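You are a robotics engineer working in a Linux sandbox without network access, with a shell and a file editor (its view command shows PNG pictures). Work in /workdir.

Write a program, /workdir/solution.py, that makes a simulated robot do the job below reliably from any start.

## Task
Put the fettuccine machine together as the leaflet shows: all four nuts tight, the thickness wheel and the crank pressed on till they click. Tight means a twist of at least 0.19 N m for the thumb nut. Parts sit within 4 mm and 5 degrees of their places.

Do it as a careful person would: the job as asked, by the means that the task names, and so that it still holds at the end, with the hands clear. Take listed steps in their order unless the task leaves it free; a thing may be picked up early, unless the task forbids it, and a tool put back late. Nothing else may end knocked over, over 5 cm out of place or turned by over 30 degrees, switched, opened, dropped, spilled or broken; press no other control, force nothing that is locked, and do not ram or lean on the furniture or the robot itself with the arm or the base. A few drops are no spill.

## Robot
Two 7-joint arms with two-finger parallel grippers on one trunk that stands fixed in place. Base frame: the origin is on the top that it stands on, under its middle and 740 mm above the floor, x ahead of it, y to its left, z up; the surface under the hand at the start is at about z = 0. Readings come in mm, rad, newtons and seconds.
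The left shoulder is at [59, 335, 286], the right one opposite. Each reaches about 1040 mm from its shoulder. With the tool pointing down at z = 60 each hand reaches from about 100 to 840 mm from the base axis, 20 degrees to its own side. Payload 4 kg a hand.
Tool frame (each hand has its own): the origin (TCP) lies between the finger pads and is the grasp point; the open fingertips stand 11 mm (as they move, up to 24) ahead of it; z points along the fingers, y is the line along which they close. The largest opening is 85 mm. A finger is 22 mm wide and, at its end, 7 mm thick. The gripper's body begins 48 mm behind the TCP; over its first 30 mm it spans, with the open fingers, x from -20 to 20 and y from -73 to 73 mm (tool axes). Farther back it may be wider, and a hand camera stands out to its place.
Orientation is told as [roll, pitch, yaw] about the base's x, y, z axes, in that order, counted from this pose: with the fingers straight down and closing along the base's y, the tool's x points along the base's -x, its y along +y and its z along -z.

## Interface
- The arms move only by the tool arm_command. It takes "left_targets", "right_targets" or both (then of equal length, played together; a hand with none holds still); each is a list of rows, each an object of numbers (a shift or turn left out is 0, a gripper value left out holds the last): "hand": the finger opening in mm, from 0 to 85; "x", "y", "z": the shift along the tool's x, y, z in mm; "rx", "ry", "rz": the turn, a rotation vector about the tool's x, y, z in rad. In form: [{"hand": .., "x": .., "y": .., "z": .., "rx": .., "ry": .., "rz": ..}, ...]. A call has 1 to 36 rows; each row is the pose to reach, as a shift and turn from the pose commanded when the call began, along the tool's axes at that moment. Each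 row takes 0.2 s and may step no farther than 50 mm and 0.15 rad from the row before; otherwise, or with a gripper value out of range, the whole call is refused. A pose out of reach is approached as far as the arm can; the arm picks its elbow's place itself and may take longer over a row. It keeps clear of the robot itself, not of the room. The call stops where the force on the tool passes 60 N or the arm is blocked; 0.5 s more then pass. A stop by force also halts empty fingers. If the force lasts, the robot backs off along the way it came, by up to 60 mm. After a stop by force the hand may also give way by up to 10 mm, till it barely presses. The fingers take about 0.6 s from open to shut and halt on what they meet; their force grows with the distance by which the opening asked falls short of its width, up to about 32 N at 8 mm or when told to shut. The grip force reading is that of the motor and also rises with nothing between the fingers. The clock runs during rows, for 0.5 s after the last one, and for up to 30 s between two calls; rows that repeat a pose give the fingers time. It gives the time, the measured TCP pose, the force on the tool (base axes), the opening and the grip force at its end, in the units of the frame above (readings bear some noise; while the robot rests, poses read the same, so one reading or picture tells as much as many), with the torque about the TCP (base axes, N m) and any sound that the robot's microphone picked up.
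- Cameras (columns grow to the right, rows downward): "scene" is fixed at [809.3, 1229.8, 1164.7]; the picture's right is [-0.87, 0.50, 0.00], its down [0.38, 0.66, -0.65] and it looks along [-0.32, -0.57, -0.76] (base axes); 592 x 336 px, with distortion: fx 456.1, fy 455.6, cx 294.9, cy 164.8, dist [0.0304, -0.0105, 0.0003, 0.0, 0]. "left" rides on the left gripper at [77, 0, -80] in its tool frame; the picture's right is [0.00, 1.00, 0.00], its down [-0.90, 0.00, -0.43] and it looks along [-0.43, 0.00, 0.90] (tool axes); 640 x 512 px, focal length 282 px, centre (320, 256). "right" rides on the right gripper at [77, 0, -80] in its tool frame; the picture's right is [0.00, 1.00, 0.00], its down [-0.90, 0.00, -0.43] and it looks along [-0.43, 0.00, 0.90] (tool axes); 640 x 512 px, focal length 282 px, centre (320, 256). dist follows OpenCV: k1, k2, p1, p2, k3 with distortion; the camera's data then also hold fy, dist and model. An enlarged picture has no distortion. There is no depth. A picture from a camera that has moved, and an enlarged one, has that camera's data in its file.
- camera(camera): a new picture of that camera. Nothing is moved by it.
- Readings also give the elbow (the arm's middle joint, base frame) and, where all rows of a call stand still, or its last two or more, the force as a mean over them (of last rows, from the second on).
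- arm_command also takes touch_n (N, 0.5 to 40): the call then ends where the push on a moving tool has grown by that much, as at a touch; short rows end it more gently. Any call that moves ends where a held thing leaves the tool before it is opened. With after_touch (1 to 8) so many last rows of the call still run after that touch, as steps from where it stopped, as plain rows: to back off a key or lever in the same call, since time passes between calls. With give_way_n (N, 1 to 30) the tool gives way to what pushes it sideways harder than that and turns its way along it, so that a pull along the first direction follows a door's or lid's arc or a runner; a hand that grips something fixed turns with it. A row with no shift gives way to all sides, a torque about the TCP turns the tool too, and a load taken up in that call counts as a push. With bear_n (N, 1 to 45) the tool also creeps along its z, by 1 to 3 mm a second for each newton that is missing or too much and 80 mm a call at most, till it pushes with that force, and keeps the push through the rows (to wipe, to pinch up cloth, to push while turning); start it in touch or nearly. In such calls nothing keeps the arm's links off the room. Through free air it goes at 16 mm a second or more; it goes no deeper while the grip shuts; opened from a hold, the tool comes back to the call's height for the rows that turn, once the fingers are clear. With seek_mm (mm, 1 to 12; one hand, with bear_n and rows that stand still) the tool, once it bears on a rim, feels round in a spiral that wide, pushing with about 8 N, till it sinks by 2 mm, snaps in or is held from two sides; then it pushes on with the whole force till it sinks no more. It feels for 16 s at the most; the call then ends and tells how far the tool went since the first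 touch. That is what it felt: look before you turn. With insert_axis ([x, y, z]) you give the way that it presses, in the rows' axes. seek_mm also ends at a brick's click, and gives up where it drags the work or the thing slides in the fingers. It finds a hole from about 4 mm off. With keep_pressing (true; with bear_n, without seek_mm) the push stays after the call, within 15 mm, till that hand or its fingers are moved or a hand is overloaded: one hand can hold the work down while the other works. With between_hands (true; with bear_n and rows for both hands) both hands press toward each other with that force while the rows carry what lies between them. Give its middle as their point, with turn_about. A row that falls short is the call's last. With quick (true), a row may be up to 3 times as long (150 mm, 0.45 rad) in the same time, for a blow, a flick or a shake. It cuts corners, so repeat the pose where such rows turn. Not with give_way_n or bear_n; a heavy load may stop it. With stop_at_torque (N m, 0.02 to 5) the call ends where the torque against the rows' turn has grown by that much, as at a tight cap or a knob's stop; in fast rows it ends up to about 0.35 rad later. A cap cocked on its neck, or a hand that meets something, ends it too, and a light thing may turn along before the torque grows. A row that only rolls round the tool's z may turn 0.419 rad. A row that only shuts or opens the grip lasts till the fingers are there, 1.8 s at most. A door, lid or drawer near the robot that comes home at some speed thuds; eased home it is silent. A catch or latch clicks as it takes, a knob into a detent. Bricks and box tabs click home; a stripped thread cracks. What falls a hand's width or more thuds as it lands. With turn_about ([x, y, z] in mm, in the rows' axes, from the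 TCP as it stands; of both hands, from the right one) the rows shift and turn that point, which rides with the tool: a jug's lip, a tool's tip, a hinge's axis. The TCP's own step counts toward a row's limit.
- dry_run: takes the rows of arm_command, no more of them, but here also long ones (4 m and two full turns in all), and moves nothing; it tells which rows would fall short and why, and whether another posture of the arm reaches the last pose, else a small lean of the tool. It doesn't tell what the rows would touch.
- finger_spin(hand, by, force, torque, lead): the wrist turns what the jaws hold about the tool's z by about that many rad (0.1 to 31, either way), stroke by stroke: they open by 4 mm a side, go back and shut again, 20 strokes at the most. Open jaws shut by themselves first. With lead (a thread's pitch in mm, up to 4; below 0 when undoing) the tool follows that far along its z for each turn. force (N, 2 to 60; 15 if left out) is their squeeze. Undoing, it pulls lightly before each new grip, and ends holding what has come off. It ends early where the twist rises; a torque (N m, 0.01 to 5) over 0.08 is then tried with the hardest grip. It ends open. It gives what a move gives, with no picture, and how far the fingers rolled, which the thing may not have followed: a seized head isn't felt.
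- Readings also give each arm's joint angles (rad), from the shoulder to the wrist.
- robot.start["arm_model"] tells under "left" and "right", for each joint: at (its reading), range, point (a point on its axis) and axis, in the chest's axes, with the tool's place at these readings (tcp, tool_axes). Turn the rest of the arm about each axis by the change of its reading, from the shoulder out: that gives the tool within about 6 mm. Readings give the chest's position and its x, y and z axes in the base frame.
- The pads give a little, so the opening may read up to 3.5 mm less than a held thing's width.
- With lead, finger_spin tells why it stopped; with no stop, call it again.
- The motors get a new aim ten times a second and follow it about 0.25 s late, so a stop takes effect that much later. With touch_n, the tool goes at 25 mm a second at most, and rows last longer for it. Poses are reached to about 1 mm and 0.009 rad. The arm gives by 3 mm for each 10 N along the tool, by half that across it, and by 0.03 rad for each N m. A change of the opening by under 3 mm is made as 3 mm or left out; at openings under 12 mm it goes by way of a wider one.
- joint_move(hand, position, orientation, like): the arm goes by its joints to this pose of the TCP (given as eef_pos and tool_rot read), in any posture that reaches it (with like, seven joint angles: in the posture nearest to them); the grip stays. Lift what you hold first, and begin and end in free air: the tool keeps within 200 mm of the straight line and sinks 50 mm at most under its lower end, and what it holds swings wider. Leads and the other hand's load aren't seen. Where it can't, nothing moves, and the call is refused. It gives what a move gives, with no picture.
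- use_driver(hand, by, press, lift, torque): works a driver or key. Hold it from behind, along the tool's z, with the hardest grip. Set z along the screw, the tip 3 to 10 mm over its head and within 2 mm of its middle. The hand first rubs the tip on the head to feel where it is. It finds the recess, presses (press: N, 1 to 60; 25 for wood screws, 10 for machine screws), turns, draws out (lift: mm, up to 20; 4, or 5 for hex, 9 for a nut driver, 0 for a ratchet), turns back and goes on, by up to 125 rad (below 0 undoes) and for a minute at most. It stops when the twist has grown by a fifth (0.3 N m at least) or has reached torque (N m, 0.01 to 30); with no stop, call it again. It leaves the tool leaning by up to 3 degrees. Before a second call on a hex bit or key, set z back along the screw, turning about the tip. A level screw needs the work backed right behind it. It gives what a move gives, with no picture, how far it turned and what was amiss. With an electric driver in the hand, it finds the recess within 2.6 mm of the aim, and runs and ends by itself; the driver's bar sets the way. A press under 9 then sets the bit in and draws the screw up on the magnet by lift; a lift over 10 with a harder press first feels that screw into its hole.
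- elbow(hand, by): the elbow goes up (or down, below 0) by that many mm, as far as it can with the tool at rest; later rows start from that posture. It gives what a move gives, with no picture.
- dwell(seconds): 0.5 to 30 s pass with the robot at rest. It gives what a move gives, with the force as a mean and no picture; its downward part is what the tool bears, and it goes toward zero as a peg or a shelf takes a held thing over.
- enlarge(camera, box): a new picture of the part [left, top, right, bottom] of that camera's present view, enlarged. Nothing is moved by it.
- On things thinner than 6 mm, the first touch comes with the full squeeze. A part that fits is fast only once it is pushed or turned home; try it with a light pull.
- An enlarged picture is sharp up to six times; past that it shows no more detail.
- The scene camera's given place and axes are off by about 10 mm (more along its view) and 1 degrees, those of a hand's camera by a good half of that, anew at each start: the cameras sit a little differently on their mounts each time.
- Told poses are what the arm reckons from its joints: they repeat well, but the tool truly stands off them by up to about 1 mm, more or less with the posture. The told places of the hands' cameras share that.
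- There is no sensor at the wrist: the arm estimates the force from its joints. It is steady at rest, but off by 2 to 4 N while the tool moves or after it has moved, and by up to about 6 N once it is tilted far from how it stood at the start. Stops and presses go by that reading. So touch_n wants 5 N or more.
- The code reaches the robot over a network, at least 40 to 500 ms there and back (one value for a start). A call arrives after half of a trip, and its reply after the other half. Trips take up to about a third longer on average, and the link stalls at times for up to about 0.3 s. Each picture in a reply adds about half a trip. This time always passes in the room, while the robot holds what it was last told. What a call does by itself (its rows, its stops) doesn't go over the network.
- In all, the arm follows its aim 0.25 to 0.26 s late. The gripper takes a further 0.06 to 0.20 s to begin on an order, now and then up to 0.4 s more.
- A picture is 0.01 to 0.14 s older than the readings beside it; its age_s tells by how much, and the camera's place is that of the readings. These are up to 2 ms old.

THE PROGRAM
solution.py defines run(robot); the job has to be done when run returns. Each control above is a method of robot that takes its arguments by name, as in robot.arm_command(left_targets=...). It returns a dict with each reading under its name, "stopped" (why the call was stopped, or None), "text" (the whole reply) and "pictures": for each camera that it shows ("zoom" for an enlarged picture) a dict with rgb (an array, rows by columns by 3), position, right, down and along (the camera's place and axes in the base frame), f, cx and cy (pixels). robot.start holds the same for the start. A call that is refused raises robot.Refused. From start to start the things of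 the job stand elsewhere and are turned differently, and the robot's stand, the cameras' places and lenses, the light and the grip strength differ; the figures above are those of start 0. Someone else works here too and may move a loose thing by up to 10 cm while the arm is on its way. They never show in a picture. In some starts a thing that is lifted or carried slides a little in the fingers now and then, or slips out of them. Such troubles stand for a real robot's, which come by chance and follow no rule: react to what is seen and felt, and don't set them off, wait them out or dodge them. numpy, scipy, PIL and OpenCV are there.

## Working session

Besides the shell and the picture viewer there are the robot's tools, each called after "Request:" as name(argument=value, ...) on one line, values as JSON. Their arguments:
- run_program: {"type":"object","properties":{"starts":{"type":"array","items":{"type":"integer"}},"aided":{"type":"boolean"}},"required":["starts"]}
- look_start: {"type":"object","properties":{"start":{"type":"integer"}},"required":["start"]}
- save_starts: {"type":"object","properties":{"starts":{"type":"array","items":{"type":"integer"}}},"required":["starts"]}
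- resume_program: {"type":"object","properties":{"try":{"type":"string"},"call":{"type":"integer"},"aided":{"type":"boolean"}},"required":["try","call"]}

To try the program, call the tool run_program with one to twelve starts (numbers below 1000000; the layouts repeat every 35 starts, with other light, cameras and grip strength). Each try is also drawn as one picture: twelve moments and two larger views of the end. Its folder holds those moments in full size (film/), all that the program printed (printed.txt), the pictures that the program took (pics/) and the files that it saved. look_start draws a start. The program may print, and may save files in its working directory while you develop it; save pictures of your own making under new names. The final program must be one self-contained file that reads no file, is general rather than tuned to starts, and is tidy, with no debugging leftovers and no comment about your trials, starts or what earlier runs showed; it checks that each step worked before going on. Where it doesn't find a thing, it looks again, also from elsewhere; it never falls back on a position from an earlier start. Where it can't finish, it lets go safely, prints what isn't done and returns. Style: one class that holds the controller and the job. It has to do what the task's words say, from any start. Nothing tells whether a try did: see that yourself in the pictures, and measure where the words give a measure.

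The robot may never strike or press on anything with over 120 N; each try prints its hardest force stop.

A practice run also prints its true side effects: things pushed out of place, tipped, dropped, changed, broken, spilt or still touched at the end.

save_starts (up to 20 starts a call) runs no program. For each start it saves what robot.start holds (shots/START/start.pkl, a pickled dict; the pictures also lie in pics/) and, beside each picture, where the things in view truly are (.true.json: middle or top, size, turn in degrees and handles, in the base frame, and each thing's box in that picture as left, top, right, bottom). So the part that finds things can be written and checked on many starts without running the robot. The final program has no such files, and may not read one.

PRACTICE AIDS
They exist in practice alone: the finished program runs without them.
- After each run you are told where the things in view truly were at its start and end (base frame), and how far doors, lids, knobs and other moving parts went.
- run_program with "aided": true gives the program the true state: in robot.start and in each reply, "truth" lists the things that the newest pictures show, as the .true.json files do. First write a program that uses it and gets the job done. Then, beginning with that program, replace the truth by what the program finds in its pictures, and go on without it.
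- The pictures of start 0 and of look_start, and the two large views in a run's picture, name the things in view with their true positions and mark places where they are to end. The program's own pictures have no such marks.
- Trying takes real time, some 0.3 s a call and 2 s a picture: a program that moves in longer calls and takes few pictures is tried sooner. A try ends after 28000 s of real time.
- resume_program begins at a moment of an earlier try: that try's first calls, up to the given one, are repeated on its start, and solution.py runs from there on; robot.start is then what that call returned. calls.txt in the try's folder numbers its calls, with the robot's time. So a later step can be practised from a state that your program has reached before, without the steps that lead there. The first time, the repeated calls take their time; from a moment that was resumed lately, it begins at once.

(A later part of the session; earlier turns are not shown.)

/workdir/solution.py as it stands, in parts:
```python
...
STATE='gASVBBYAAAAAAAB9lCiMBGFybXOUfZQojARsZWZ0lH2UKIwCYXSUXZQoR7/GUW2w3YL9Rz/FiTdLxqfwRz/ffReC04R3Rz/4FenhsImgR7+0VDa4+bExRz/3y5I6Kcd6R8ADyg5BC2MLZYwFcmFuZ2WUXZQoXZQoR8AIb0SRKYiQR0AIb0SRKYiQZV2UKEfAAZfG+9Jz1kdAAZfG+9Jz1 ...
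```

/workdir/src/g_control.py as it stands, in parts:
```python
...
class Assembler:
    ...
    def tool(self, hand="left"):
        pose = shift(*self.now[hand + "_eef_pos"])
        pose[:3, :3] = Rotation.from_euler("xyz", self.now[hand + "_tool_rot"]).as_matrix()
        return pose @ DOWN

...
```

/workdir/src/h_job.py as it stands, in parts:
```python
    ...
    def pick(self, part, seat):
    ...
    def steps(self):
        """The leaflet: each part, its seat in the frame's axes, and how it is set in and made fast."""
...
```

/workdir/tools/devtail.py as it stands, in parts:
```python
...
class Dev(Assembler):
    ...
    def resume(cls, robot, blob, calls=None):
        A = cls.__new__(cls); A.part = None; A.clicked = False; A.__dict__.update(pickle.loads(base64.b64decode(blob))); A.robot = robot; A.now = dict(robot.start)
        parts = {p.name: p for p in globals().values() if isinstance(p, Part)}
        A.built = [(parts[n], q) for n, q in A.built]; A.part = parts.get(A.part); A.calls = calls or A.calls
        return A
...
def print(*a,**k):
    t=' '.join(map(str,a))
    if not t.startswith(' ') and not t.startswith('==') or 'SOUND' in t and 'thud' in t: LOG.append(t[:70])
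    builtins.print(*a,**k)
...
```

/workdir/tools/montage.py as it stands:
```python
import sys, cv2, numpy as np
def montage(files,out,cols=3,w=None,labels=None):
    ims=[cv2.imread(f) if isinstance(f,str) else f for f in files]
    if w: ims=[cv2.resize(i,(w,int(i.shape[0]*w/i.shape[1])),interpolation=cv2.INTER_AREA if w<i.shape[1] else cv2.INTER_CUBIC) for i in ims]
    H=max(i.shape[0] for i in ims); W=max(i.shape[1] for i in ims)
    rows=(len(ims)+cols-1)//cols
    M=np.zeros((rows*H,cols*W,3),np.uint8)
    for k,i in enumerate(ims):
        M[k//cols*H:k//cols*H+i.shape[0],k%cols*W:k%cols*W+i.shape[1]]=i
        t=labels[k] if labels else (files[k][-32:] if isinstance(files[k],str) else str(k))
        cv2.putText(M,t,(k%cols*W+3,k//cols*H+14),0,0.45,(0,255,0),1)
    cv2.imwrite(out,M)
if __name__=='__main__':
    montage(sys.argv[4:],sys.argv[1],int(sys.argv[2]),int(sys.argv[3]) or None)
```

```bash
cd /workdir; cat src/b_solids.py src/b_z_arm.py src/d_vision.py src/d_z_search.py
```

```text
# ---------------------------------------------------------------- solid models

# solids: convex bodies, each as FACES planes (n, d) with n.p + d <= 0 inside; points and tangents:
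# samples of the sharp edges; rods: (end, end, radius) of the round bodies, whose outline depends on the view.
Shape = namedtuple("Shape", "solids points tangents rods")
FACES = 12
NO_SOLIDS, NO_POINTS = np.zeros((0, FACES, 4)), np.zeros((0, 3))
NOTHING = Shape(NO_SOLIDS, NO_POINTS, NO_POINTS, [])


def samples_on(length, gap=2.5):
    count = max(2, int(round(length / gap)))
    return (np.arange(count)[:, None] + 0.5) / count


def line(a, b):
    a, b = np.asarray(a, float), np.asarray(b, float)
    t = samples_on(np.linalg.norm(b - a))
    return Shape(NO_SOLIDS, a + t * (b - a), np.tile(unit(b - a), (len(t), 1)), [])


def ring(centre, radius, axis=2):
    u, v = np.roll(np.eye(3), -axis, 0)[1:]
    a = 2 * np.pi * samples_on(2 * np.pi * radius, 1.5)
    return Shape(NO_SOLIDS, centre + radius * (np.cos(a) * u + np.sin(a) * v), np.cos(a) * v - np.sin(a) * u, [])


def join(*shapes):
    return Shape(*(np.concatenate([s[k] for s in shapes]) for k in range(3)), sum((s.rods for s in shapes), []))


def prism(outline, low, high, axis=2):
    """A convex outline, given in the two axes that follow `axis`, swept along that axis."""
    w, u, v = np.roll(np.eye(3), -axis, 0)
    low, high = sorted((low, high))
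    corners = np.array([a * u + b * v for a, b in outline])
    planes, edges = [np.r_[w, -high], np.r_[-w, low]], []
    for a, b in zip(corners, np.roll(corners, -1, 0)):
        normal = unit(np.cross(b - a, w))
        normal *= np.sign(normal @ (a - corners.mean(0)))
        planes.append(np.r_[normal, -normal @ a])
        edges += [line(a + low * w, b + low * w), line(a + high * w, b + high * w), line(a + low * w, a + high * w)]
    return join(*edges)._replace(solids=np.array([planes + planes[:1] * (FACES - len(planes))]))


def box(xs, ys, zs):
    return prism([(xs[0], ys[0]), (xs[1], ys[0]), (xs[1], ys[1]), (xs[0], ys[1])], *zs)


def blank(shape):
    """The same body without edges: it only hides things."""
    return Shape(shape.solids, NO_POINTS, NO_POINTS, [])


def rod(at, radius, low, high, axis=2, rims=True):
    w, u, v = np.roll(np.eye(3), -axis, 0)
    angles = np.arange(FACES - 2) * 2 * np.pi / (FACES - 2)
    body = blank(prism(at + radius * np.c_[np.cos(angles), np.sin(angles)], low, high, axis))
    ends = [at[0] * u + at[1] * v + h * w for h in (low, high)]
    return join(body._replace(rods=[(*ends, radius)]), *(ring(end, radius, axis) for end in ends if rims))


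def moved(shape, pose):
    normals = shape.solids[..., :3] @ pose[:3, :3].T
    solids = np.concatenate([normals, (shape.solids[..., 3] - normals @ pose[:3, 3])[..., None]], -1)
    return Shape(solids, carry(pose, shape.points), shape.tangents @ pose[:3, :3].T,
                 [(carry(pose, a), carry(pose, b), r) for a, b, r in shape.rods])


def inside(solids, points, margin=0.0):
    hit = np.zeros(len(points), bool)
    for planes in solids:
        hit |= (points @ planes[:, :3].T + planes[:, 3]).max(1) < margin
    return hit


def clash(a, b, depth=1.0):
    """Whether two shapes reach into each other by more than that."""
    return inside(a.solids, b.points, -depth).any() or inside(b.solids, a.points, -depth).any()


def fused(*shapes):
    """Shapes joined into one body: edges that vanish in a flat face or inside the body are dropped."""
    shape = join(*shapes)
    u = unit(np.cross(shape.tangents, [0.31, 0.53, 0.79]))
    v = np.cross(shape.tangents, u)
    angles = np.arange(24) * np.pi / 12
    filled = sum(inside(shape.solids, shape.points + 0.2 * (np.cos(a) * u + np.sin(a) * v), 1e-6) for a in angles)
    keep = (abs(filled - 12) > 1) & (filled < 22)
    return shape._replace(points=shape.points[keep], tangents=shape.tangents[keep])


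def hidden(solids, eye, points):
    """Which points cannot be seen from the eye."""
    rays = points - eye
    rays *= 1 - 0.8 / np.linalg.norm(rays, axis=1, keepdims=True)
    out = np.zeros(len(points), bool)
    for planes in solids:
        rate = rays @ planes[:, :3].T
        with np.errstate(divide="ignore", invalid="ignore"):
            t = -(planes[:, :3] @ eye + planes[:, 3] + 0.1) / rate
        enter = np.where(rate < 0, t, 0).max(1)
        leave = np.where(rate >= 0, t, 1).min(1)
        out |= np.maximum(enter, 0) < np.minimum(leave, 1)
    return out


def outline(shape, eye):
    """Points and tangents of all edges, with the outlines of the round bodies as seen from the eye."""
    parts = [shape]
    for a, b, radius in shape.rods:
        axis = unit(b - a)
        toward = eye - a - axis * (axis @ (eye - a))
        lean = min(radius / np.linalg.norm(toward), 1.0)
        for side in (-1, 1):
            out = radius * (lean * unit(toward) + side * np.sqrt(1 - lean ** 2) * np.cross(axis, unit(toward)))
            parts.append(line(a + out, b + out))
    return join(*parts)[1:3]


# ---------------------------------------------------------------- the arm

DOWN = np.diag([-1.0, 1.0, -1.0, 1.0])      # the tool pointing down, closing along y
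LENS_TILT = np.arcsin(0.43)
LENS = shift(77, 0, -80) @ turn(Y, -LENS_TILT) @ turn(Z, 90 * DEG)


def tip_depth(opening):
    """How far the fingertips stand ahead of the TCP."""
    return 11 + 57.15 * (np.sqrt(1 - ((opening / 2 - 5) / 57.15) ** 2) - 0.761)


def finger_shape(opening):
    """The pads and links of both fingers, and the gripper's body."""
    half, tip, parts = opening / 2, tip_depth(opening), [box((-38, 38), (-38, 38), (-150, -70))]
    for outline, wide in (([(-0.3, 0.5), (7.5, 0.5), (7.5, -38), (-0.3, -38)], 11.5),
                          ([(7, -14), (13, -40), (1, -40)], 13),
                          ([(1, -40), (14, -42), (33, -49), (30, -59), (2, -52)], 14),
                          ([(2, -43), (13, -42), (19 - half, -80 - tip), (6 - half, -80 - tip)], 20),
                          ([(20, -50), (33, -48), (66 - half, -80 - tip), (50 - half, -80 - tip)], 14)):
        parts += [prism([(side * (half + y), tip + z) for y, z in outline], -wide, wide, 0) for side in (-1, 1)]
    return join(*parts)


WRIST = join(box((65, 100), (-14, 14), (-110, -74)), box((-55, 0), (-25, 25), (-130, -90)),
             box((-45, 78), (-49, 49), (-190, -135)))


def arm_chain(model, joints):
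    """The tool's pose and the points on the joints' axes, in the chest's axes."""
    pose, points = np.eye(4), []
    for angle, at, point, axis in zip(joints, model["at"], model["point"], model["axis"]):
        points.append(carry(pose, point))
        joint = turn(unit(np.array(axis)), angle - at)
        joint[:3, 3] = point - joint[:3, :3] @ point
        pose = pose @ joint
    tool = shift(*model["tcp"])
    tool[:3, :3] = np.transpose(model["tool_axes"])
    return pose @ tool, np.array(points)


def arm_posture(model, pose):
    """Joint angles with the elbow up that reach the pose (chest's axes), and how far they stay from their limits."""
    wrist = carry(pose, [0, 0, -309]) - model["point"][1]
    bearing = np.arctan2(wrist[1], wrist[0])
    guess = np.array([bearing * model["axis"][0][2], 0.3, 0, 1.7, 0, 1.1, 0])
    twist = step_of(inverse(arm_chain(model, guess)[0]) @ pose)
    guess[6] = wrap(twist[5] * np.sign(np.dot(model["axis"][6], model["tool_axes"][2])))

    def miss(joints):
        return np.r_[step_of(inverse(pose) @ arm_chain(model, joints)[0]) * [1, 1, 1, 300, 300, 300], 3 * joints[2]]

    solution = least_squares(miss, guess, method="lm", xtol=1e-4, ftol=1e-4, max_nfev=250)
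    joints = wrap(solution.x)
    low, high = np.transpose(model["range"])
    spare = min((joints - low).min(), (high - joints).min())
    return joints, spare if np.linalg.norm(solution.fun[:6]) < 1 else -1.0


# ---------------------------------------------------------------- fitting models to pictures

# image: smoothed RGB; camera and tool: their poses in the base frame; cover: solids of the fingers there.
View = namedtuple("View", "image f centre camera tool cover")
Match = namedtuple("Match", "points normals found weight")
EDGE_STEP = 5.0         # grey levels a pixel that count as half an edge
CELL, BINS = 2.0, 8     # mm a cell of a plan of the table; edge directions told apart


def project(view, points):
    """Pixels of points given in the camera's axes."""
    return view.centre + view.f * points[:, :2] / np.maximum(points[:, 2:], 1.0)


def sample(image, pixels):
    pixels = pixels.astype(np.float32)
    return cv2.remap(image, pixels[..., 0], pixels[..., 1], cv2.INTER_LINEAR, borderMode=cv2.BORDER_REPLICATE)


def in_picture(view, pixels, margin=3):
    return ((pixels > margin) & (pixels < np.array(view.image.shape[1::-1]) - 1 - margin)).all(-1)


def visible_edges(view, shape, pose, others=NO_SOLIDS):
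    """Edge points of the shape that the view shows, with their pixels and their normals in the picture."""
    to_camera = inverse(view.camera) @ pose
    eye = inverse(to_camera)[:3, 3]
    points, tangents = outline(shape, eye)
    pixels = project(view, carry(to_camera, points))
    along = project(view, carry(to_camera, points + 0.1 * tangents)) - pixels
    depth = carry(to_camera, points)[:, 2]
    keep = np.flatnonzero(in_picture(view, pixels) & (depth > 15)
                          & (np.linalg.norm(along, axis=1) * depth > 0.03 * view.f))
    keep = keep[~hidden(shape.solids, eye, points[keep])]
    keep = keep[~hidden(np.concatenate([view.cover, others]), view.camera[:3, 3], carry(pose, points[keep]))]
    return points[keep], pixels[keep], unit(along[keep])[:, ::-1] * [1, -1]


def match_edges(view, shape, pose, reach, others=NO_SOLIDS):
    """For each visible edge point, the clearest nearby step in the picture across that edge."""
    points, pixels, normals = visible_edges(view, shape, pose, others)
    if not len(points):
        return Match(points, normals, pixels, np.zeros(0))
    steps = np.arange(-np.ceil(2 * reach + 1), np.ceil(2 * reach + 1) + 0.1, 0.5)
    across = pixels[:, None] + steps[:, None] * normals[:, None]
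    sideways = normals[:, None, ::-1] * [1, -1]
    profile = sum(sample(view.image, across + k * sideways) for k in (-1.5, 0, 1.5)) / 3
    slope = np.sqrt(((profile[:, 2:] - profile[:, :-2]) ** 2).mean(2))
    before, here, after = slope[:, :-2], slope[:, 1:-1], slope[:, 2:]
    offset = steps[2:-2] + 0.25 * (before - after) / np.minimum(before - 2 * here + after, -1e-6)
    strength = here ** 2 / (here ** 2 + EDGE_STEP ** 2) * ((here >= before) & (here > after))
    best = (strength * np.sqrt(here) * np.exp(-0.5 * (steps[2:-2] / reach) ** 2)).argmax(1)
    rows = np.arange(len(points))
    weight = strength[rows, best]
    return Match(points, normals, pixels + normals * np.where(weight > 0, offset[rows, best], 0)[:, None], weight)


def misses(view, match, to_camera):
    return ((project(view, carry(to_camera, match.points)) - match.found) * match.normals).sum(1)


def fit(views, shape, place, slack, reaches=(6, 4, 2.5, 1.5, 1.2), others=NO_SOLIDS):
    """The numbers p for which the shape's edges lie best on the pictures.

    place(p, k) gives the poses of the camera and of the shape for view k; slack is how far from zero
    each number is expected to be.
    """
    slack = np.asarray(slack, float)
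    p = np.zeros(len(slack))

    def residual(q):
        poses = [place(q, k) for k in range(len(views))]
        return np.concatenate([misses(v, m, inverse(c) @ s) for v, m, (c, s) in zip(views, matches, poses)])

    for reach in reaches:
        matches = []
        for k, view in enumerate(views):
            camera, pose = place(p, k)
            matches.append(match_edges(view._replace(camera=camera), shape, pose, reach, others))
        strength = np.concatenate([m.weight for m in matches])
        for _ in range(4):
            r = residual(p)
            jacobian = np.stack([(residual(p + d) - r) * 100 for d in np.diag(slack / 100)], 1)
            weighted = jacobian.T * (0.2 * strength / (1 + (r / (0.5 * reach)) ** 2) ** 2)
            p = p - slack * np.linalg.solve(weighted @ jacobian + np.eye(len(p)), weighted @ r + p / slack)
    return p


def edge_score(view, shape, pose, others=NO_SOLIDS):
    """The share of the visible edge points that lie on an edge of the picture, and their number."""
    match = match_edges(view, shape, pose, 1.2, others)
    hits = match.weight * np.exp(-0.5 * (misses(view, match, inverse(view.camera) @ pose) / 0.9) ** 2)
    return hits.sum() / max(len(hits), 1), len(hits)


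def has_colour(rgb, colour):
    """From 0 to 1, how well each pixel lies within one of the colour's ranges of brightness, warmth and redness."""
    red, green, blue = np.moveaxis(np.log(rgb + 6), -1, 0)
    tones = np.stack([(red + green + blue) / 3, red - blue, 0.6 * red - green + 0.4 * blue], -1)
    out = np.zeros(rgb.shape[:-1], np.float32)
    for low, high in colour:
        margin = (np.minimum(tones - np.float32(low), np.float32(high) - tones) / np.float32([0.4, 0.16, 0.08])).min(-1)
        out = np.maximum(out, np.clip(margin + 0.5, 0, 1))
    return out


def settle(view, part, pose, rise=1.0, reach=5.0, others=NO_SOLIDS, slide=5.0):
    """Refine the pose of a part that rests on something: it may shift, and turn about the upright."""
    def place(p, _=0):
        return view.camera, shift(*p[:3]) @ pose @ turn(pose[2, :3], p[3])
    return place(fit([view], part.shape, place, [slide, slide, rise, slide / 130], np.geomspace(reach, 1.2, 5), others))[1]


def colour_score(view, part, pose, others=NO_SOLIDS):
    """The share of the part's visible body that has the part's colour."""
    spots = carry(pose, part.core)
    pixels = project(view, carry(inverse(view.camera), spots))
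    pixels = pixels[in_picture(view, pixels) & ~hidden(np.concatenate([view.cover, others]), view.camera[:3, 3], spots)]
    return has_colour(sample(view.image, pixels[None]), part.colour).mean() if len(pixels) and part.colour else 1.0


def likeness(view, part, pose, others=NO_SOLIDS, expected=20):
    """From 0 to 1, how much the picture looks as if the part lay there, with so many edge points in sight."""
    score, count = edge_score(view, part.shape, pose, others)
    return score * min(count / max(expected, 20), 1) * (0.5 + 0.5 * colour_score(view, part, pose, others))


def recognition(view, part, pose, others):
    """The likeness, less where half of the part is out of sight or a grooved roller has the other one's axle."""
    eye = carry(inverse(pose), view.camera[:3, 3])
    score = likeness(view, part, pose, others, (~hidden(part.shape.solids, eye, outline(part.shape, eye)[0])).sum() / 2)
    if part is SHORT or part is LONG:
        tips = [edge_score(view, AXLE_TIP, pose @ turn(Z, a), others)[0] for a in (0, np.pi)]
        score *= np.clip(0.5 + (tips[0] - 0.35 if part is LONG else 0.35 - max(tips)) / 0.3, 0, 1)
    return score


def levelled(part, pose):
    """The pose with the lean taken out by which it differs from the nearest way in which the part rests."""
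    if part.symmetry[0] == ROUND:
        up = unit(pose[2, :3] * [0, 1, 1])
    else:
        up = max((rest[2, :3] for rest in part.rests), key=lambda up: up @ pose[2, :3])
    middle = part.shape.points.mean(0)
    return pose @ shift(*middle) @ turn(np.cross(up, pose[2, :3])) @ shift(*-middle)


def align(views, part, pose, others=NO_SOLIDS, reach=3.0):
    """Refine the pose of a loose part; it counts as leaning only where that fits clearly better."""
    middle = part.shape.points.mean(0)
    free = np.array([part.symmetry[0] != ROUND, 1, part.symmetry[1] != ROUND])

    def refined(start, lean):
        def place(p, k=0):
            spin = free * (start[:3, :3].T @ p[3:])
            return views[k].camera, shift(*p[:3]) @ start @ shift(*middle) @ turn(spin) @ shift(*-middle)

        return place(fit(views, part.shape, place, [4, 4, 4, lean, lean, 0.06], np.geomspace(reach, 1.2, 5), others))[1]

    level, leaning = refined(levelled(part, pose), 1e-6), refined(pose, 0.1)
    counts = [edge_score(view, part.shape, level, others)[1] for view in views]
    scores = [np.mean([likeness(view, part, p, others, count) for view, count in zip(views, counts)]) for p in (level, leaning)]
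    return leaning if scores[1] > 1.3 * scores[0] else level


def slipped(part, pose):
    """The pose, and those for which a row of teeth or ribs, or a turn end for end, could be taken."""
    poses = [pose @ shift(x=x) for x in (0, -13, 13)[:3 if any(part is p for p in (COMB, SHORT, LONG)) else 1]]
    return poses + [pose @ turn(Z, np.pi) for pose in poses if part is LONG]


def edge_maps(plan):
    """For each direction, how clearly each cell of a plan of the table shows such an edge."""
    dx, dy = cv2.Sobel(plan, -1, 1, 0, scale=0.125), cv2.Sobel(plan, -1, 0, 1, scale=0.125)
    xx, yy, xy = ((a * b).mean(2) for a, b in ((dx, dx), (dy, dy), (dx, dy)))
    energy = xx + yy + 1e-6
    strength = energy / (energy + EDGE_STEP ** 2 + cv2.blur(energy, (9, 9)))
    maps = []
    for angle in np.arange(BINS) * np.pi / BINS:
        c, s = float(np.cos(angle)), float(np.sin(angle))
        clear = cv2.dilate(strength * ((c * c * xx + 2 * c * s * xy + s * s * yy) / energy) ** 6, np.ones((3, 3)))
        maps.append(clear - 0.7 * cv2.blur(clear, (21, 21)))
    return maps


def some(rows, count):
    return rows[np.random.default_rng(0).permutation(len(rows))[:count]]


def stencil(part, rest, eye):
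    """How a part at rest looks from the eye: rows of x, y, z, edge direction (nan for its colour) and weight."""
    lying = moved(part.shape, rest)
    points, tangents = outline(lying, eye)
    along = tangents[:, :2] - (points - eye)[:, :2] * tangents[:, 2:] / (points - eye)[:, 2:]
    seen = ~hidden(lying.solids, eye, points) & (np.linalg.norm(along, axis=1) > 0.35)
    edges = some(np.c_[points, np.arctan2(along[:, 1], along[:, 0]) + np.pi / 2][seen], 150)
    groups = [(edges, 1.0)]
    if part.colour:
        across = np.c_[np.cos(edges[:, 3]), np.sin(edges[:, 3]), 0 * edges[:, 3]]
        halo = np.concatenate([edges[:, :3] + gap * across for gap in (-9, -5, 5, 9)])
        for x, y in ((-2, -2), (-2, 2), (2, -2), (2, 2)):
            halo = halo[~hidden(lying.solids, eye, 2 * (halo + [x, y, 0]) - eye)]
        groups += [(np.c_[spots, np.full(len(spots), np.nan)], weight)
                   for spots, weight in ((some(carry(rest, part.core), 70), 0.5), (some(halo, 70), -0.4))]
    rows = []
    for spots, weight in groups:
        far = np.linalg.norm(spots[:, :2] - edges[:, :2].mean(0), axis=1)
        share = 1 + (far / far.mean()) ** 3
        rows.append(np.c_[spots, weight * share / share.sum()])
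    return np.concatenate(rows)


def search(view, part, rest, middle, radius, count):
    """The best poses of a part near `middle`, each its pose at rest shifted and turned on the table."""
    body = carry(rest, part.shape.points)
    extent, level = np.linalg.norm(body[:, :2], axis=1).max() + 12, np.percentile(body[:, 2], 70)
    pad, span = int(extent / CELL) + 2, 2 * int(radius / CELL) + 1
    size = span + 2 * pad
    corner = np.asarray(middle[:2]) - CELL * (size // 2)
    x, y = np.meshgrid(*2 * [(np.arange(2 * size) - 0.5) * CELL / 2])
    table = np.c_[x.ravel(), y.ravel(), np.zeros(x.size)] + [*corner, level]
    pixels = project(view, carry(inverse(view.camera), table)).reshape(*x.shape, 2)
    plan = sample(view.image, pixels)
    maps = [cv2.resize(m * in_picture(view, pixels), (size, size), interpolation=cv2.INTER_AREA)
            for m in edge_maps(plan) + [has_colour(plan, part.colour)]]
    nadir = (view.camera[:2, 3] - corner) / CELL

    @cache
    def layer(storey, kind):
        scale = 1 - 4 * storey / (view.camera[2, 3] - level)
        return cv2.warpAffine(maps[kind], np.c_[scale * np.eye(2), (1 - scale) * nadir], (size, size))

    @cache
    def spots_at(sector):
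        return stencil(part, rest, carry(inverse(flat(*middle[:2], 0, sector / 3)), view.camera[:3, 3]))

    period = 2 * np.pi / symmetry_at(part, rest)
    best, best_yaw = np.full((span, span), -np.inf, np.float32), np.zeros((span, span))
    for yaw in np.linspace(0, period, max(1, int(period * extent / (1.4 * CELL))), endpoint=False):
        spots = spots_at(round(3 * yaw))
        cells = np.round(carry(turn(Z, yaw), spots[:, :3])[:, :2] / CELL).astype(int) + pad
        kinds = np.nan_to_num(np.round((spots[:, 3] + yaw) * BINS / np.pi) % BINS, nan=BINS).astype(int)
        storeys = np.round((spots[:, 2] - level) / 4).astype(int)
        total = np.zeros((span, span), np.float32)
        for (u, v), storey, kind, weight in zip(cells, storeys, kinds, spots[:, 4]):
            total = cv2.scaleAdd(layer(storey, kind)[v:v + span, u:u + span], weight, total)
        best_yaw[total > best] = yaw
        best = np.maximum(best, total)
    rows, columns = np.nonzero(best == cv2.dilate(best, np.ones((9, 9))))
    order = np.argsort(-best[rows, columns])[:count]
    return [(best[v, u], flat(*(corner + CELL * (np.array([u, v]) + pad)), 0, best_yaw[v, u]) @ rest)
            for v, u in zip(rows[order], columns[order])]
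```

```bash
cd /workdir; cat tools/devtail.py tools/build.sh tools/ed.py tools/log.sh tools/off.py; cat tmp/b.py tmp/stat.py tmp/full.py
```

```text
import json, pickle, inspect, base64
np.set_printoptions(suppress=True, precision=1, linewidth=200, legacy='1.25')
U = np.array([1, 1, 1, 1 / DEG, 1 / DEG, 1 / DEG])
def true_of(A, name):
    return [t for t in A.now.get('truth') or [] if name in t['name']]
def true_err(A, part, pose):
    ts = true_of(A, part.name.split()[-1] if 'roller' not in part.name else part.name)
    c = carry(pose, (part.shape.points.min(0) + part.shape.points.max(0)) / 2)
    if not ts: return ''
    t = min(ts, key=lambda t: np.linalg.norm(c - t['centre']))
    return 'TRUE-EST %s tilt %s' % (t['centre'] - c, t.get('tilt'))
def true_tool(A, part, tool, held):
    ts = true_of(A, part.name.split()[-1] if 'roller' not in part.name else part.name)
    c = carry(tool @ held, (part.shape.points.min(0) + part.shape.points.max(0)) / 2)
    if not ts: return ''
    t = min(ts, key=lambda t: np.linalg.norm(c - t['centre']))
    return tool[:3, :3].T @ (t['centre'] - c)
class Dev(Assembler):
    def pick(self, *a):
        super().pick(*a); self.held0 = self.held
    shots = 0
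    calls = 0
    def call(self, control, **k):
        self.calls += 1
        try: return super().call(control, **k)
        finally:
            t = self.now['text']; r = self.now['stopped']
            s = [l for l in t.split('\n') if any(w in l.lower() for w in ('heard', 'sound', 'click', 'thud', 'crack'))]
            if s: print('   [%d] SOUND' % self.calls, s)
            if r and 'as much as was asked' not in r: print('   [%d] STOP' % self.calls, control, r[:110], self.tool()[:3, 3])
    def snap(self, target, zoom=1.0):
        v = super().snap(target, zoom)
        self.shots += 1
        who = [f.function for f in inspect.stack()[1:4] if f.function not in ('look', 'run', '<listcomp>', '<module>', '<lambda>')]
        name = 'v%03d_%s' % (self.shots, who[0] if who else '')
        cv2.imwrite(name + '.png', self.now['pictures']['zoom']['rgb'][..., ::-1])
        pickle.dump(dict(view=tuple(v._replace(image=None)), frame=self.frame, held=self.held, held0=getattr(self,'held0',None), part=self.part and self.part.name, opening=self.opening(), built=[(p.name, s) for p, s in self.built], truth=self.now.get('truth'), target=target), open(name + '.pkl', 'wb'))
        return v
    def spot(self, view, part, *a, **k):
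        r = super().spot(view, part, *a, **k)
        print('  v%03d spot %s %.2f' % (self.shots, part.name, r[0]), r[1][:3, 3], step_of(r[1])[3:] / DEG, true_err(self, part, r[1]))
        return r
    def follow_part(self, view):
        h = self.taken; r = super().follow_part(view)
        print('  v%03d hand %.2f' % (self.shots, r), step_of(inverse(h) @ self.held) * U, true_err(self, self.part, view.tool @ self.held), 'NOM', true_tool(self, self.part, view.tool, self.held0))
        return r
    def follow_frame(self, view):
        f = self.frame; r = super().follow_frame(view)
        e = (step_of(inverse(f) @ self.frame) * U)[[0, 1, 2, 5]]
        if not r or abs(e).max() > 1.2: print('  v%03d frame' % self.shots, r, e)
        return r
    def feel(self, goal, hand='left', *a, **k):
        r = super().feel(goal, hand, *a, **k)
        if r > 1.5: print('  [%d] feel left %.1f' % (self.calls, r), inspect.stack()[1].function, self.now[hand + '_ft_force'])
        return r
    def inspect(self, part, seat):
        r = super().inspect(part, seat)
        print('  v%03d inspect %s %.2f' % (self.shots, part.name, r[0]), r[1] * U, true_err(self, part, self.frame @ seat))
        return r
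    def install(self, part, seat, *a):
        self.mark('%02d' % len(self.built), part.name); super().install(part, seat, *a)
    def tighten_nut(self, seat, step):
        y = lambda: [t['yaw'] for t in true_of(self, 'nut') if np.linalg.norm(carry(self.frame, seat[:3, 3]) - t['centre']) < 25]
        a = y(); c = self.calls; r = super().tighten_nut(seat, step); print('   tighten', r, a, y(), 'calls', self.calls - c); return r
    def press(self, d):
        p = self.tool()[:3, 3]; c = self.calls; r = super().press(d); print('   press', self.clicked, self.calls - c, self.now['left_ft_force'], self.now['right_ft_force'], 'opening', self.opening(), 'moved', self.tool()[:3, 3] - p); return r
    def find_frame(self):
        r = super().find_frame(); print('  v%03d found frame' % self.shots, self.frame[:2, 3], '%.1f' % (yaw_of(self.frame) / DEG)); return r
    def mark(self, tag, note=''):
        s = {k: v for k, v in self.__dict__.items() if k not in ('robot', 'now', 'built', 'part')}
        s['built'] = [(p.name, q) for p, q in self.built]; s['part'] = self.part and self.part.name
        pickle.dump(s, open('state_%s.pkl' % tag, 'wb'))
        print('== MARK', tag, note, 'call', self.calls, 't', self.now['time'])
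    @classmethod
    def resume(cls, robot, blob, calls=None):
        A = cls.__new__(cls); A.part = None; A.clicked = False; A.__dict__.update(pickle.loads(base64.b64decode(blob))); A.robot = robot; A.now = dict(robot.start)
        parts = {p.name: p for p in globals().values() if isinstance(p, Part)}
        A.built = [(parts[n], q) for n, q in A.built]; A.part = parts.get(A.part); A.calls = calls or A.calls
        return A
_align = align
def align(views, part, pose, others=NO_SOLIDS, *a):
    r = _align(views, part, pose, others, *a)
    if len(views) > 1: print('       hover', step_of(inverse(pose) @ r) * U, 'z %.1f' % r[2, 3], ['%.2f' % likeness(v, part, r, others) for v in views])
    return r

import builtins
LOG=[]
def print(*a,**k):
    t=' '.join(map(str,a))
    if not t.startswith(' ') and not t.startswith('==') or 'SOUND' in t and 'thud' in t: LOG.append(t[:70])
    builtins.print(*a,**k)
def finish():
    builtins.print('='*2100); builtins.print(' | '.join(LOG)[-700:])
#!/bin/bash
# build.sh body.py [runs/NNN_startS/state_TAG.pkl] : production sources + a development body (+ STATE for Dev.resume)
cd /workdir; cat src/[a-h]_*.py tools/devtail.py "$1" > solution.py
if [ -n "$2" ]; then echo "STATE='$(base64 -w0 $2)'" >> solution.py; python3 -c "import pickle;print('resume at call',pickle.load(open('$2','rb'))['calls'])"; fi
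python3 -c "import ast;ast.parse(open('solution.py').read())"
def sub(p,a,b):
    p='/workdir/'+p; s=open(p).read(); assert s.count(a)==1,(p,a,s.count(a)); open(p,'w').write(s.replace(a,b))
def cut(p,a,b,new):
    p='/workdir/'+p; s=open(p).read(); i=s.index(a); j=s.index(b,i) if b else len(s); open(p,'w').write(s[:i]+new+s[j:])
H='src/h_job.py'; G='src/g_control.py'; V='src/d_vision.py'; M='src/c_models.py'; D='tools/devtail.py'
#!/bin/bash
# log.sh NNN S from [to] : lines of the printed log between marks
f=/workdir/runs/$1_start$2/printed.txt
awk -v a="== MARK $3" -v b="== MARK ${4:-zz}" 'index($0,a)==1{p=1} index($0,b)==1{p=0} p' $f | grep -v '^-----' | sed -e 's/ (the readings are from after the.*\[/ [/; s/ (the readings.*//; s/  */ /g; s/TRUE-EST/T/; s/-0\. /0 /g; s/0\. /0 /g' | cut -c1-150
exec(open('/workdir/tools/dv.py').read())
import time
src=open('src/g_control.py').read()+open('src/h_job.py').read(); exec(src)
P={p.name:p for p in list(globals().values()) if isinstance(p,Part)}
def A_of(v,d):
    A=Assembler.__new__(Assembler); A.frame=d['frame']; A.built=[(P[n],s) for n,s in d['built']]; A.part=P.get(d['part']); A.held=d['held']; return A
U=np.array([1,1,1,1/DEG,1/DEG,1/DEG]); np.set_printoptions(precision=1)
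def L(f):
    v,d=loadp(f); return v._replace(cover=moved(finger_shape(d['opening']),v.tool).solids),d
def run(robot):
    A=Dev.resume(robot,STATE); A.lost=None
    try:
        for step in list(A.steps())[len(A.built):]: A.install(*step)
        print('ALL DONE')
    except RuntimeError as e: print('FAILED',e)
    finish()
class Stop(Exception): pass
class Dev2(Dev):
    finds=0; looks=0
    def find(self,part):
        self.finds+=1; self.looks=0
        if self.finds>3: raise Stop('fourth find')
        return super().find(part)
    def spot(self,*a):
        self.looks+=1
        if self.looks>7: raise Stop('not found in 7 looks')
        return super().spot(*a)
    def install(self,*a):
        self.finds=0; super().install(*a)
def run(robot):
    A=Dev2(robot)
    try: A.assemble(); print('ALL DONE')
    except (RuntimeError,Stop) as e: print('FAILED',e)
    finish()
def run(robot):
    A=Dev(robot)
    try: A.assemble(); print('ALL DONE')
    except RuntimeError as e: print('FAILED',e)
    finish()
```

Request:
resume_program(try="026_start8", call=610, aided=true)

```text
start 8: the program ran to its end; ended at 2338 s after 160 calls; force stops 0; side effects: none; picture: runs/027_start8/film.png
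truly, at the start (base frame, mm): pasta machine frame middle [340.0, 343.0, 75.0], turned -12.0 degrees; long grooved roller middle [359.0, 35.0, 24.0], turned 175.0 degrees; short grooved roller middle [453.0, 21.0, 24.0], turned 174.0 degrees; smooth roller middle [406.0, 22.0, 24.0], turned 174.0 degrees; smooth roller middle [312.0, 24.0, 24.0], turned 174.0 degrees; scraper comb middle [272.0, 25.0, 32.0], turned 89.0 degrees; feed chute middle [211.0, 26.0, 51.0], turned 89.0 degrees; flour dish middle [290.0, 722.0, 13.0], turned 90.0 degrees; bearing bar middle [307.0, 545.0, 11.0], turned 90.0 degrees; bearing bar middle [307.0, 600.0, 11.0], turned 90.0 degrees; thumb nut middle [430.0, 545.0, 13.0], turned 90.0 degrees; thumb nut middle [430.0, 600.0, 13.0], turned 90.0 degrees; thumb nut middle [482.0, 545.0, 13.0], turned 90.0 degrees; thumb nut middle [482.0, 600.0, 13.0], turned 90.0 degrees; thickness wheel middle [494.0, 833.0, 10.0], turned 127.0 degrees; hand crank middle [448.0, 690.0, 14.0], turned 180.0 degrees
truly, at the end (base frame, mm): pasta machine frame middle [338.0, 319.0, 75.0], turned 91.0 degrees; long grooved roller middle [378.0, 351.0, 102.0], turned -178.0 degrees; short grooved roller middle [352.0, 341.0, 102.0], turned -178.0 degrees; smooth roller middle [297.0, 339.0, 102.0], turned -178.0 degrees; smooth roller middle [323.0, 340.0, 102.0], turned -178.0 degrees; scraper comb middle [399.0, 341.0, 110.0], turned 91.0 degrees; feed chute middle [246.0, 338.0, 141.0], turned 91.0 degrees; flour dish middle [337.0, 339.0, 21.0], turned 91.0 degrees; bearing bar middle [336.0, 426.0, 132.0], turned 91.0 degrees; bearing bar middle [338.0, 253.0, 132.0], turned 91.0 degrees; thumb nut middle [259.0, 251.0, 147.0], turned 130.0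 degrees; thumb nut middle [419.0, 254.0, 147.0], turned 133.0 degrees; thumb nut middle [416.0, 428.0, 147.0], turned 133.0 degrees; thumb nut middle [256.0, 425.0, 147.0], turned 130.0 degrees; thickness wheel middle [340.0, 218.0, 135.0], turned 129.0 degrees; hand crank middle [449.0, 687.0, 14.0], turned -179.0 degrees
====================================================================================================================================================================================================================================================================================================================================================================================================================================================================================================================================================================================================================================================================================================================================================================================================================================================================================================================================================================================================================================================================================================================================================================================================================================================================================================================================================================================================================================================================================================================================================================================================================================================================================================================================================================================================================================================================================================================================================================================================================================================================================================================================
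crank: the fingers did not close on it | crank: the fingers did not close on it | crank: the fingers did not close on it | crank: the fingers did not close on it | crank: the fingers did not close on it | crank: the fingers did not close on it | crank: the fingers did not close on it | crank: the fingers did not close on it | crank: the fingers did not close on it | crank: the fingers did not close on it | FAILED the crank could not be fitted
```

```bash
cd /workdir; head -30 runs/027_start8/printed.txt | cut -c1-200; ls runs/027_start8 | head -30; sed -n 1,30p runs/027_start8/calls.txt | cut -c1-200; grep -n "" runs/027_start8/calls.txt | sed -n 610,630p | cut -c1-250
```

```text
== MARK 14 crank call 610 t 2065.0
  v089 spot crank 0.73 [483.6 648.   13.8] [69.3 69.3 69.3] TRUE-EST [-2.1  0.   0.2] tilt 90
       hover [ 0.1 -0.5 -0.2  0.  -0.1  0. ] z 13.3 ['0.73', '0.78']
crank: the fingers did not close on it
  v091 spot crank 0.72 [483.7 647.6  14.2] [69.1 69.6 69.6] TRUE-EST [-1.9 -0.3 -0.2] tilt 90
       hover [-0.1 -0.9 -0.4 -0.  -0.1  0. ] z 13.3 ['0.73', '0.75']
crank: the fingers did not close on it
  v093 spot crank 0.71 [482.4 646.8  11. ] [69.2 69.4 69.4] TRUE-EST [-0.8  0.2  3. ] tilt 90
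       hover [0.1 2.2 1.1 0.  0.2 0. ] z 13.2 ['0.72', '0.73']
crank: the fingers did not close on it
  v095 spot crank 0.71 [484.3 647.6  13.7] [69.1 69.6 69.6] TRUE-EST [-2.5 -0.4  0.3] tilt 90
       hover [-0.  -0.2 -0.1  0.  -0.   0. ] z 13.6 ['0.71', '0.74']
crank: the fingers did not close on it
  v097 spot crank 0.73 [483.2 647.1  11.8] [69.2 69.4 69.4] TRUE-EST [-0.7 -0.   2.2] tilt 90
       hover [-0.   1.3  0.1  0.   0.1  0. ] z 13.1 ['0.71', '0.74']
crank: the fingers did not close on it
  v099 spot crank 0.73 [482.7 646.5  11.8] [69.3 69.2 69.2] TRUE-EST [-0.3 -0.6  2.2] tilt 90
       hover [-0.   1.   0.6  0.   0.2  0. ] z 12.8 ['0.74', '0.74']
crank: the fingers did not close on it
  v101 spot crank 0.71 [482.7 646.6  11.2] [69.4 69.1 69.1] TRUE-EST [-0.4 -0.7  2.8] tilt 90
       hover [-0.2  0.8  0.1  0.   0.1  0. ] z 12.0 ['0.73', '0.70']
crank: the fingers did not close on it
  v103 spot crank 0.76 [482.3 645.9  11.4] [69.4 69.1 69.1] TRUE-EST [ 0.  -0.1  2.6] tilt 90
       hover [-0.3  1.9  1.7  0.   0.3  0. ] z 13.3 ['0.71', '0.77']
crank: the fingers did not close on it
  v105 spot crank 0.72 [484.6 645.4  13.9] [69.3 69.3 69.3] TRUE-EST [-2.1 -0.4  0.1] tilt 90
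       hover [-0.1 -0.4 -0.   0.   0.   0. ] z 13.5 ['0.72', '0.75']
crank: the fingers did not close on it
  v107 spot crank 0.72 [483.5 645.4  11.3] [69.1 69.5 69.5] TRUE-EST [-0.8 -0.2  2.7] tilt 90
       hover [-0.1  1.   0.5  0.   0.1  0. ] z 12.4 ['0.72', '0.74']
calls.txt
film
film.png
pics
printed.txt
solution.py
state_14.pkl
v089_find.pkl
v089_find.png
v090_pick.pkl
v090_pick.png
v091_find.pkl
v091_find.png
v092_pick.pkl
v092_pick.png
v093_find.pkl
v093_find.png
v094_pick.pkl
v094_pick.png
v095_find.pkl
v095_find.png
v096_pick.pkl
v096_pick.png
v097_find.pkl
v097_find.png
v098_pick.pkl
v098_pick.png
v099_find.pkl
v099_find.png
v100_pick.pkl
1 3.1 s joint_move
2 10.9 s joint_move
3 12.1 s dwell
4 12.3 s enlarge
5 21.8 s joint_move
6 23.1 s dwell
7 23.3 s enlarge
8 29.3 s joint_move
9 30.6 s dwell
10 30.8 s enlarge
11 37.6 s joint_move
12 38.9 s dwell
13 39.1 s enlarge
14 44.7 s joint_move
15 46.0 s dwell
16 46.2 s enlarge
17 60.1 s joint_move
18 61.3 s dwell
19 61.6 s enlarge
20 69.4 s arm_command
21 73.1 s joint_move
22 74.6 s arm_command
23 77.7 s arm_command
24 79.6 s arm_command
25 87.5 s arm_command
26 88.8 s arm_command
27 90.9 s arm_command
28 96.9 s joint_move
29 98.2 s dwell
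30 98.4 s enlarge
610:610 2065.0 s enlarge
611:611 2066.1 s arm_command
612:612 2069.1 s joint_move
613:613 2070.0 s arm_command
614:614 2071.3 s dwell
615:615 2071.5 s enlarge
616:616 2077.3 s arm_command
617:617 2078.2 s arm_command
618:618 2079.4 s joint_move
619:619 2081.9 s arm_command
620:620 2083.1 s dwell
621:621 2083.4 s enlarge
622:622 2084.8 s arm_command
623:623 2087.6 s arm_command
624:624 2089.1 s arm_command
625:625 2090.3 s arm_command
626:626 2093.5 s arm_command
627:627 2094.8 s arm_command
628:628 2096.0 s joint_move
629:629 2097.2 s arm_command
630:630 2098.4 s dwell
```

```bash
cd /workdir; ls runs/027_start8/film; python3 tools/montage.py tmp/m.png 2 640 runs/027_start8/v089_find.png runs/027_start8/v090_pick.png; cat tools/dv.py
```

```text
00_0s.png
01_75s.png
02_126s.png
03_200s.png
04_279s.png
05_440s.png
06_617s.png
07_986s.png
08_1188s.png
09_1580s.png
10_1909s.png
11_2338s.png
# dev helpers on top of src/*
import sys, json, glob, os
sys.path.insert(0,'/workdir/tools')
from montage import montage
G=globals()
for f in sorted(glob.glob('/workdir/src/[a-f]_*.py')):
    exec(compile(open(f).read(),f,'exec'),G)
np.set_printoptions(suppress=True,precision=3,linewidth=170)
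def loadv(f,mount=np.zeros(6)):
    j=json.load(open(f+'.json')); rgb=cv2.imread(f+'.png')[...,::-1]
    T=np.eye(4); T[:3,:3]=Rotation.from_matrix(np.array([j['right'],j['down'],j['along']]).T).as_matrix(); T[:3,3]=j['position']
    return View(cv2.GaussianBlur(rgb.astype('f4'),(0,0),0.8),j['f'],np.array([j['cx'],j['cy']])-0.5,T@nudge(mount),None,NO_SOLIDS)
def draw(view,items,scale=2,others=NO_SOLIDS,crop=False):
    im=cv2.resize(view.image[...,::-1].clip(0,255).astype('u1'),None,fx=scale,fy=scale,interpolation=cv2.INTER_CUBIC); allp=[]
    for shape,pose in items:
        _,px,_=visible_edges(view,shape,pose,others); allp.append(px)
        for u in (px+0.5)*scale-0.5: cv2.circle(im,(int(u[0]*16),int(u[1]*16)),14,(0,255,0),-1,cv2.LINE_AA,4)
    if crop and sum(map(len,allp)):
        p=np.concatenate(allp)*scale; a=np.maximum(p.min(0)-25,0).astype(int); b=(p.max(0)+25).astype(int); im=im[a[1]:b[1],a[0]:b[0]].copy()
    return im
def lastruns(n=1): 
    return sorted(glob.glob('/workdir/runs/*'),key=lambda s:(int(os.path.basename(s).split('_')[0]),int(s.split('start')[1].split('_')[0])))[-n:]
def fit_dims(views,build,dims,free,pose0,mount0,mount_slack=(3,3,3,.01,.01,.01),pose_slack=(5,5,1e-3,1e-6,1e-6,.03),reaches=(6,4,3,2,1.5,1.2,1.2),vslack=(.4,.4,.4,.001,.001,.001),others=NO_SOLIDS,dslack=2.):
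    """joint fit of model dimensions, object pose, camera mount and small per-view errors"""
    global samples_on, fused
    so,fu=samples_on,fused
    dims=dict(dims); nv=len(views); nd=len(free)
    slack=np.r_[[dslack]*nd,pose_slack,mount_slack,np.tile(vslack,nv)]
    p=np.zeros(len(slack)); d0=np.array([dims[k] for k in free],float)
    cams=lambda p:[v.camera@nudge(mount0+p[nd+6:nd+12]+p[nd+12+6*k:nd+18+6*k]) for k,v in enumerate(views)]
    pose=lambda p:pose0@nudge(p[nd:nd+6])
    D=lambda p:dims|dict(zip(free,d0+p[:nd]))
    for reach in reaches:
        log=[]; keeps=[]
        def rec(l,gap=2.5): r=so(l,gap); log.append(r); return r
        def frec(*s):
            a=join(*s); G['samples_on']=so; b=fu(*s); G['samples_on']=rec
            S={tuple(x) for x in np.c_[b.points,b.tangents]}; keeps.append(np.array([tuple(x) in S for x in np.c_[a.points,a.tangents]],bool)); return b
        G['samples_on'],G['fused']=rec,frec
        sh=build(D(p)); eyes=[carry(inverse(pose(p)),c[:3,3]) for c in cams(p)]
        base=[outline(sh,e)[0] for e in eyes]
        dP=[]
        for i in range(nd):
            it=iter(log); ki=iter(keeps)
            def frep(*s): a=join(*s); k=next(ki); return a._replace(points=a.points[k],tangents=a.tangents[k])
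            G['samples_on'],G['fused']=(lambda l,gap=2.5:next(it)),frep
            q=p.copy(); q[i]+=0.01; s2=build(D(q)); dP.append([(outline(s2,e)[0]-b)/0.01 for e,b in zip(eyes,base)])
        G['samples_on'],G['fused']=so,fu
        M=[match_edges(v._replace(camera=c),sh,pose(p),reach,others) for v,c in zip(views,cams(p))]
        from scipy.spatial import cKDTree
        idx=[cKDTree(b).query(m.points)[1] if len(m.points) else np.zeros(0,int) for b,m in zip(base,M)]
        dPk=[np.array([dP[i][k][idx[k]] for i in range(nd)]).reshape(nd,-1,3) for k in range(nv)]
        pb=p.copy()
        def res(q): return np.concatenate([misses(v,m._replace(points=m.points+np.tensordot(q[:nd]-pb[:nd],dPk[k],1)),inverse(c)@pose(q)) for k,(v,m,c) in enumerate(zip(views,M,cams(q)))])
        w0=np.concatenate([m.weight for m in M])
        for _ in range(3):
            r=res(p); J=np.stack([(res(p+d)-r)*100 for d in np.diag(slack/100)],1)
            W=J.T*(0.2*w0/(1+(r/(0.5*reach))**2)**2); H=W@J+np.eye(len(p))
            p=p-slack*np.linalg.solve(H,W@r+p/slack)
    sd=slack*np.sqrt(np.diag(np.linalg.inv(H)))
    print('median miss',np.median(abs(res(p))[w0>0.5]).round(2),'n',len(w0))
    print(', '.join('%s=%.2f(%.2f)'%(k,d0[i]+p[i],sd[i]) for i,k in enumerate(free)))
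    print('pose',pose(p)[:3,3],step_of(pose(p))[3:]/DEG,'mount',(mount0+p[nd+6:nd+12])*[1,1,1,1/DEG,1/DEG,1/DEG],'sd',sd[nd+6:nd+12]*[1,1,1,1/DEG,1/DEG,1/DEG])
    print('view errs rms',np.sqrt((p[nd+12:].reshape(-1,6)**2).mean(0))*[1,1,1,1/DEG,1/DEG,1/DEG])
    return D(p),pose(p),mount0+p[nd+6:nd+12],[v._replace(camera=c) for v,c in zip(views,cams(p))]
import pickle
def loadp(f):
    f=glob.glob(f+'*.pkl')[0]; d=pickle.load(open(f,'rb')); v=View(*d['view'])
    return v._replace(image=cv2.GaussianBlur(cv2.imread(f[:-4]+'.png')[...,::-1].astype('f4'),(0,0),0.8)),d
def plan(v,x0,x1,y0,y1,z,s=3):
    X_,Y_=np.meshgrid(np.arange(x0,x1,1/s),np.arange(y0,y1,1/s))
    px=project(v,carry(inverse(v.camera),np.c_[X_.ravel(),Y_.ravel(),np.full(X_.size,z)])).reshape(*X_.shape,2)
    return sample(v.image,px)[...,::-1].clip(0,255).astype('u1').copy()
def hits(v,shape,p,others=NO_SOLIDS,size=600,pad=14):
    m=match_edges(v,shape,p,1.2,others); h=m.weight*np.exp(-0.5*(misses(v,m,inverse(v.camera)@p)/0.9)**2)
    px=project(v,carry(inverse(v.camera)@p,m.points)); al=project(v,carry(inverse(v.camera)@p,shape.points))
    a=np.maximum(al.min(0)-pad,0).astype(int); b=np.minimum(al.max(0)+pad,v.image.shape[1::-1]).astype(int); s=size/max(b-a)
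    im=cv2.resize(v.image[a[1]:b[1],a[0]:b[0],::-1].clip(0,255).astype('u1'),None,fx=s,fy=s,interpolation=cv2.INTER_CUBIC)
    for u,k in zip((px-a+0.5)*s-0.5,h): cv2.circle(im,(int(u[0]),int(u[1])),1,(0,255,0) if k>0.4 else (255,0,255),-1)
    out=np.zeros((size,size,3),'u1'); out[:im.shape[0],:im.shape[1]]=im[:size,:size]; return out
def grid(ims,cols,f='/workdir/tmp/m.png'):
    ims=list(ims)+[ims[0]*0]*(-len(ims)%cols); cv2.imwrite(f,np.concatenate([np.concatenate(ims[i:i+cols],1) for i in range(0,len(ims),cols)]))
```

View /workdir/tmp/m.png

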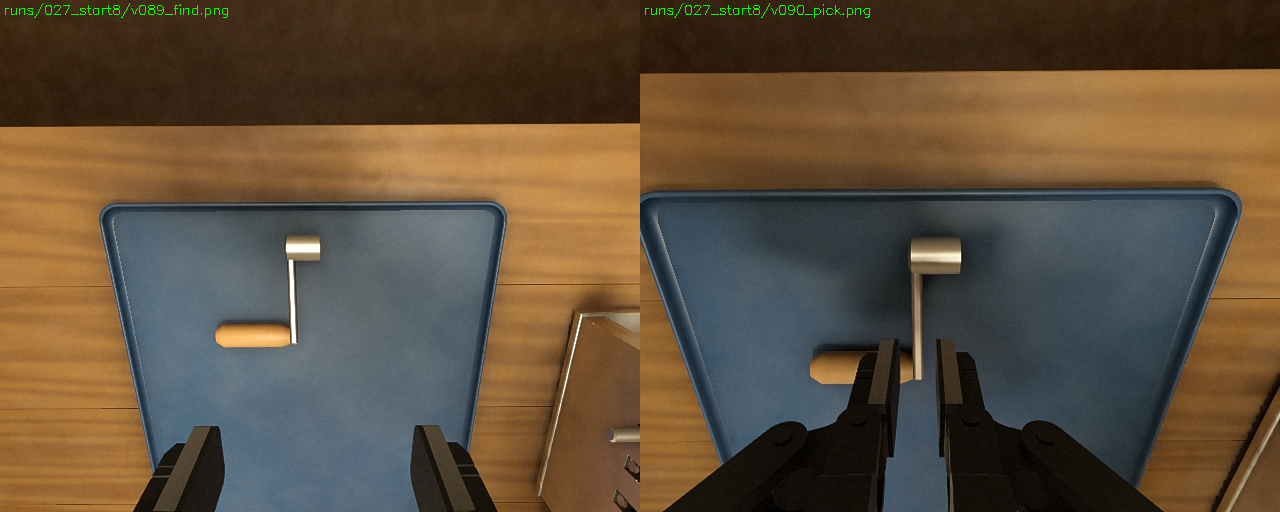

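```bash
cd /workdir; cat > tmp/b.py <<'E'
def run(robot):
    A=Dev.resume(robot,STATE); A.lost=None
    g=A.grip
    def grip(o,hand='left'):
        r=g(o,hand); print('grip',o,r,A.now['left_grasp_force'],A.tool()[:3,3]); return r
    A.grip=grip
    part,seat=list(A.steps())[14][:2]
    try: A.pick(part,seat)
    except RuntimeError as e: print('FAILED',e)
E
tools/build.sh tmp/b.py runs/026_start8/state_14.pkl
```

```text
resume at call 610
```

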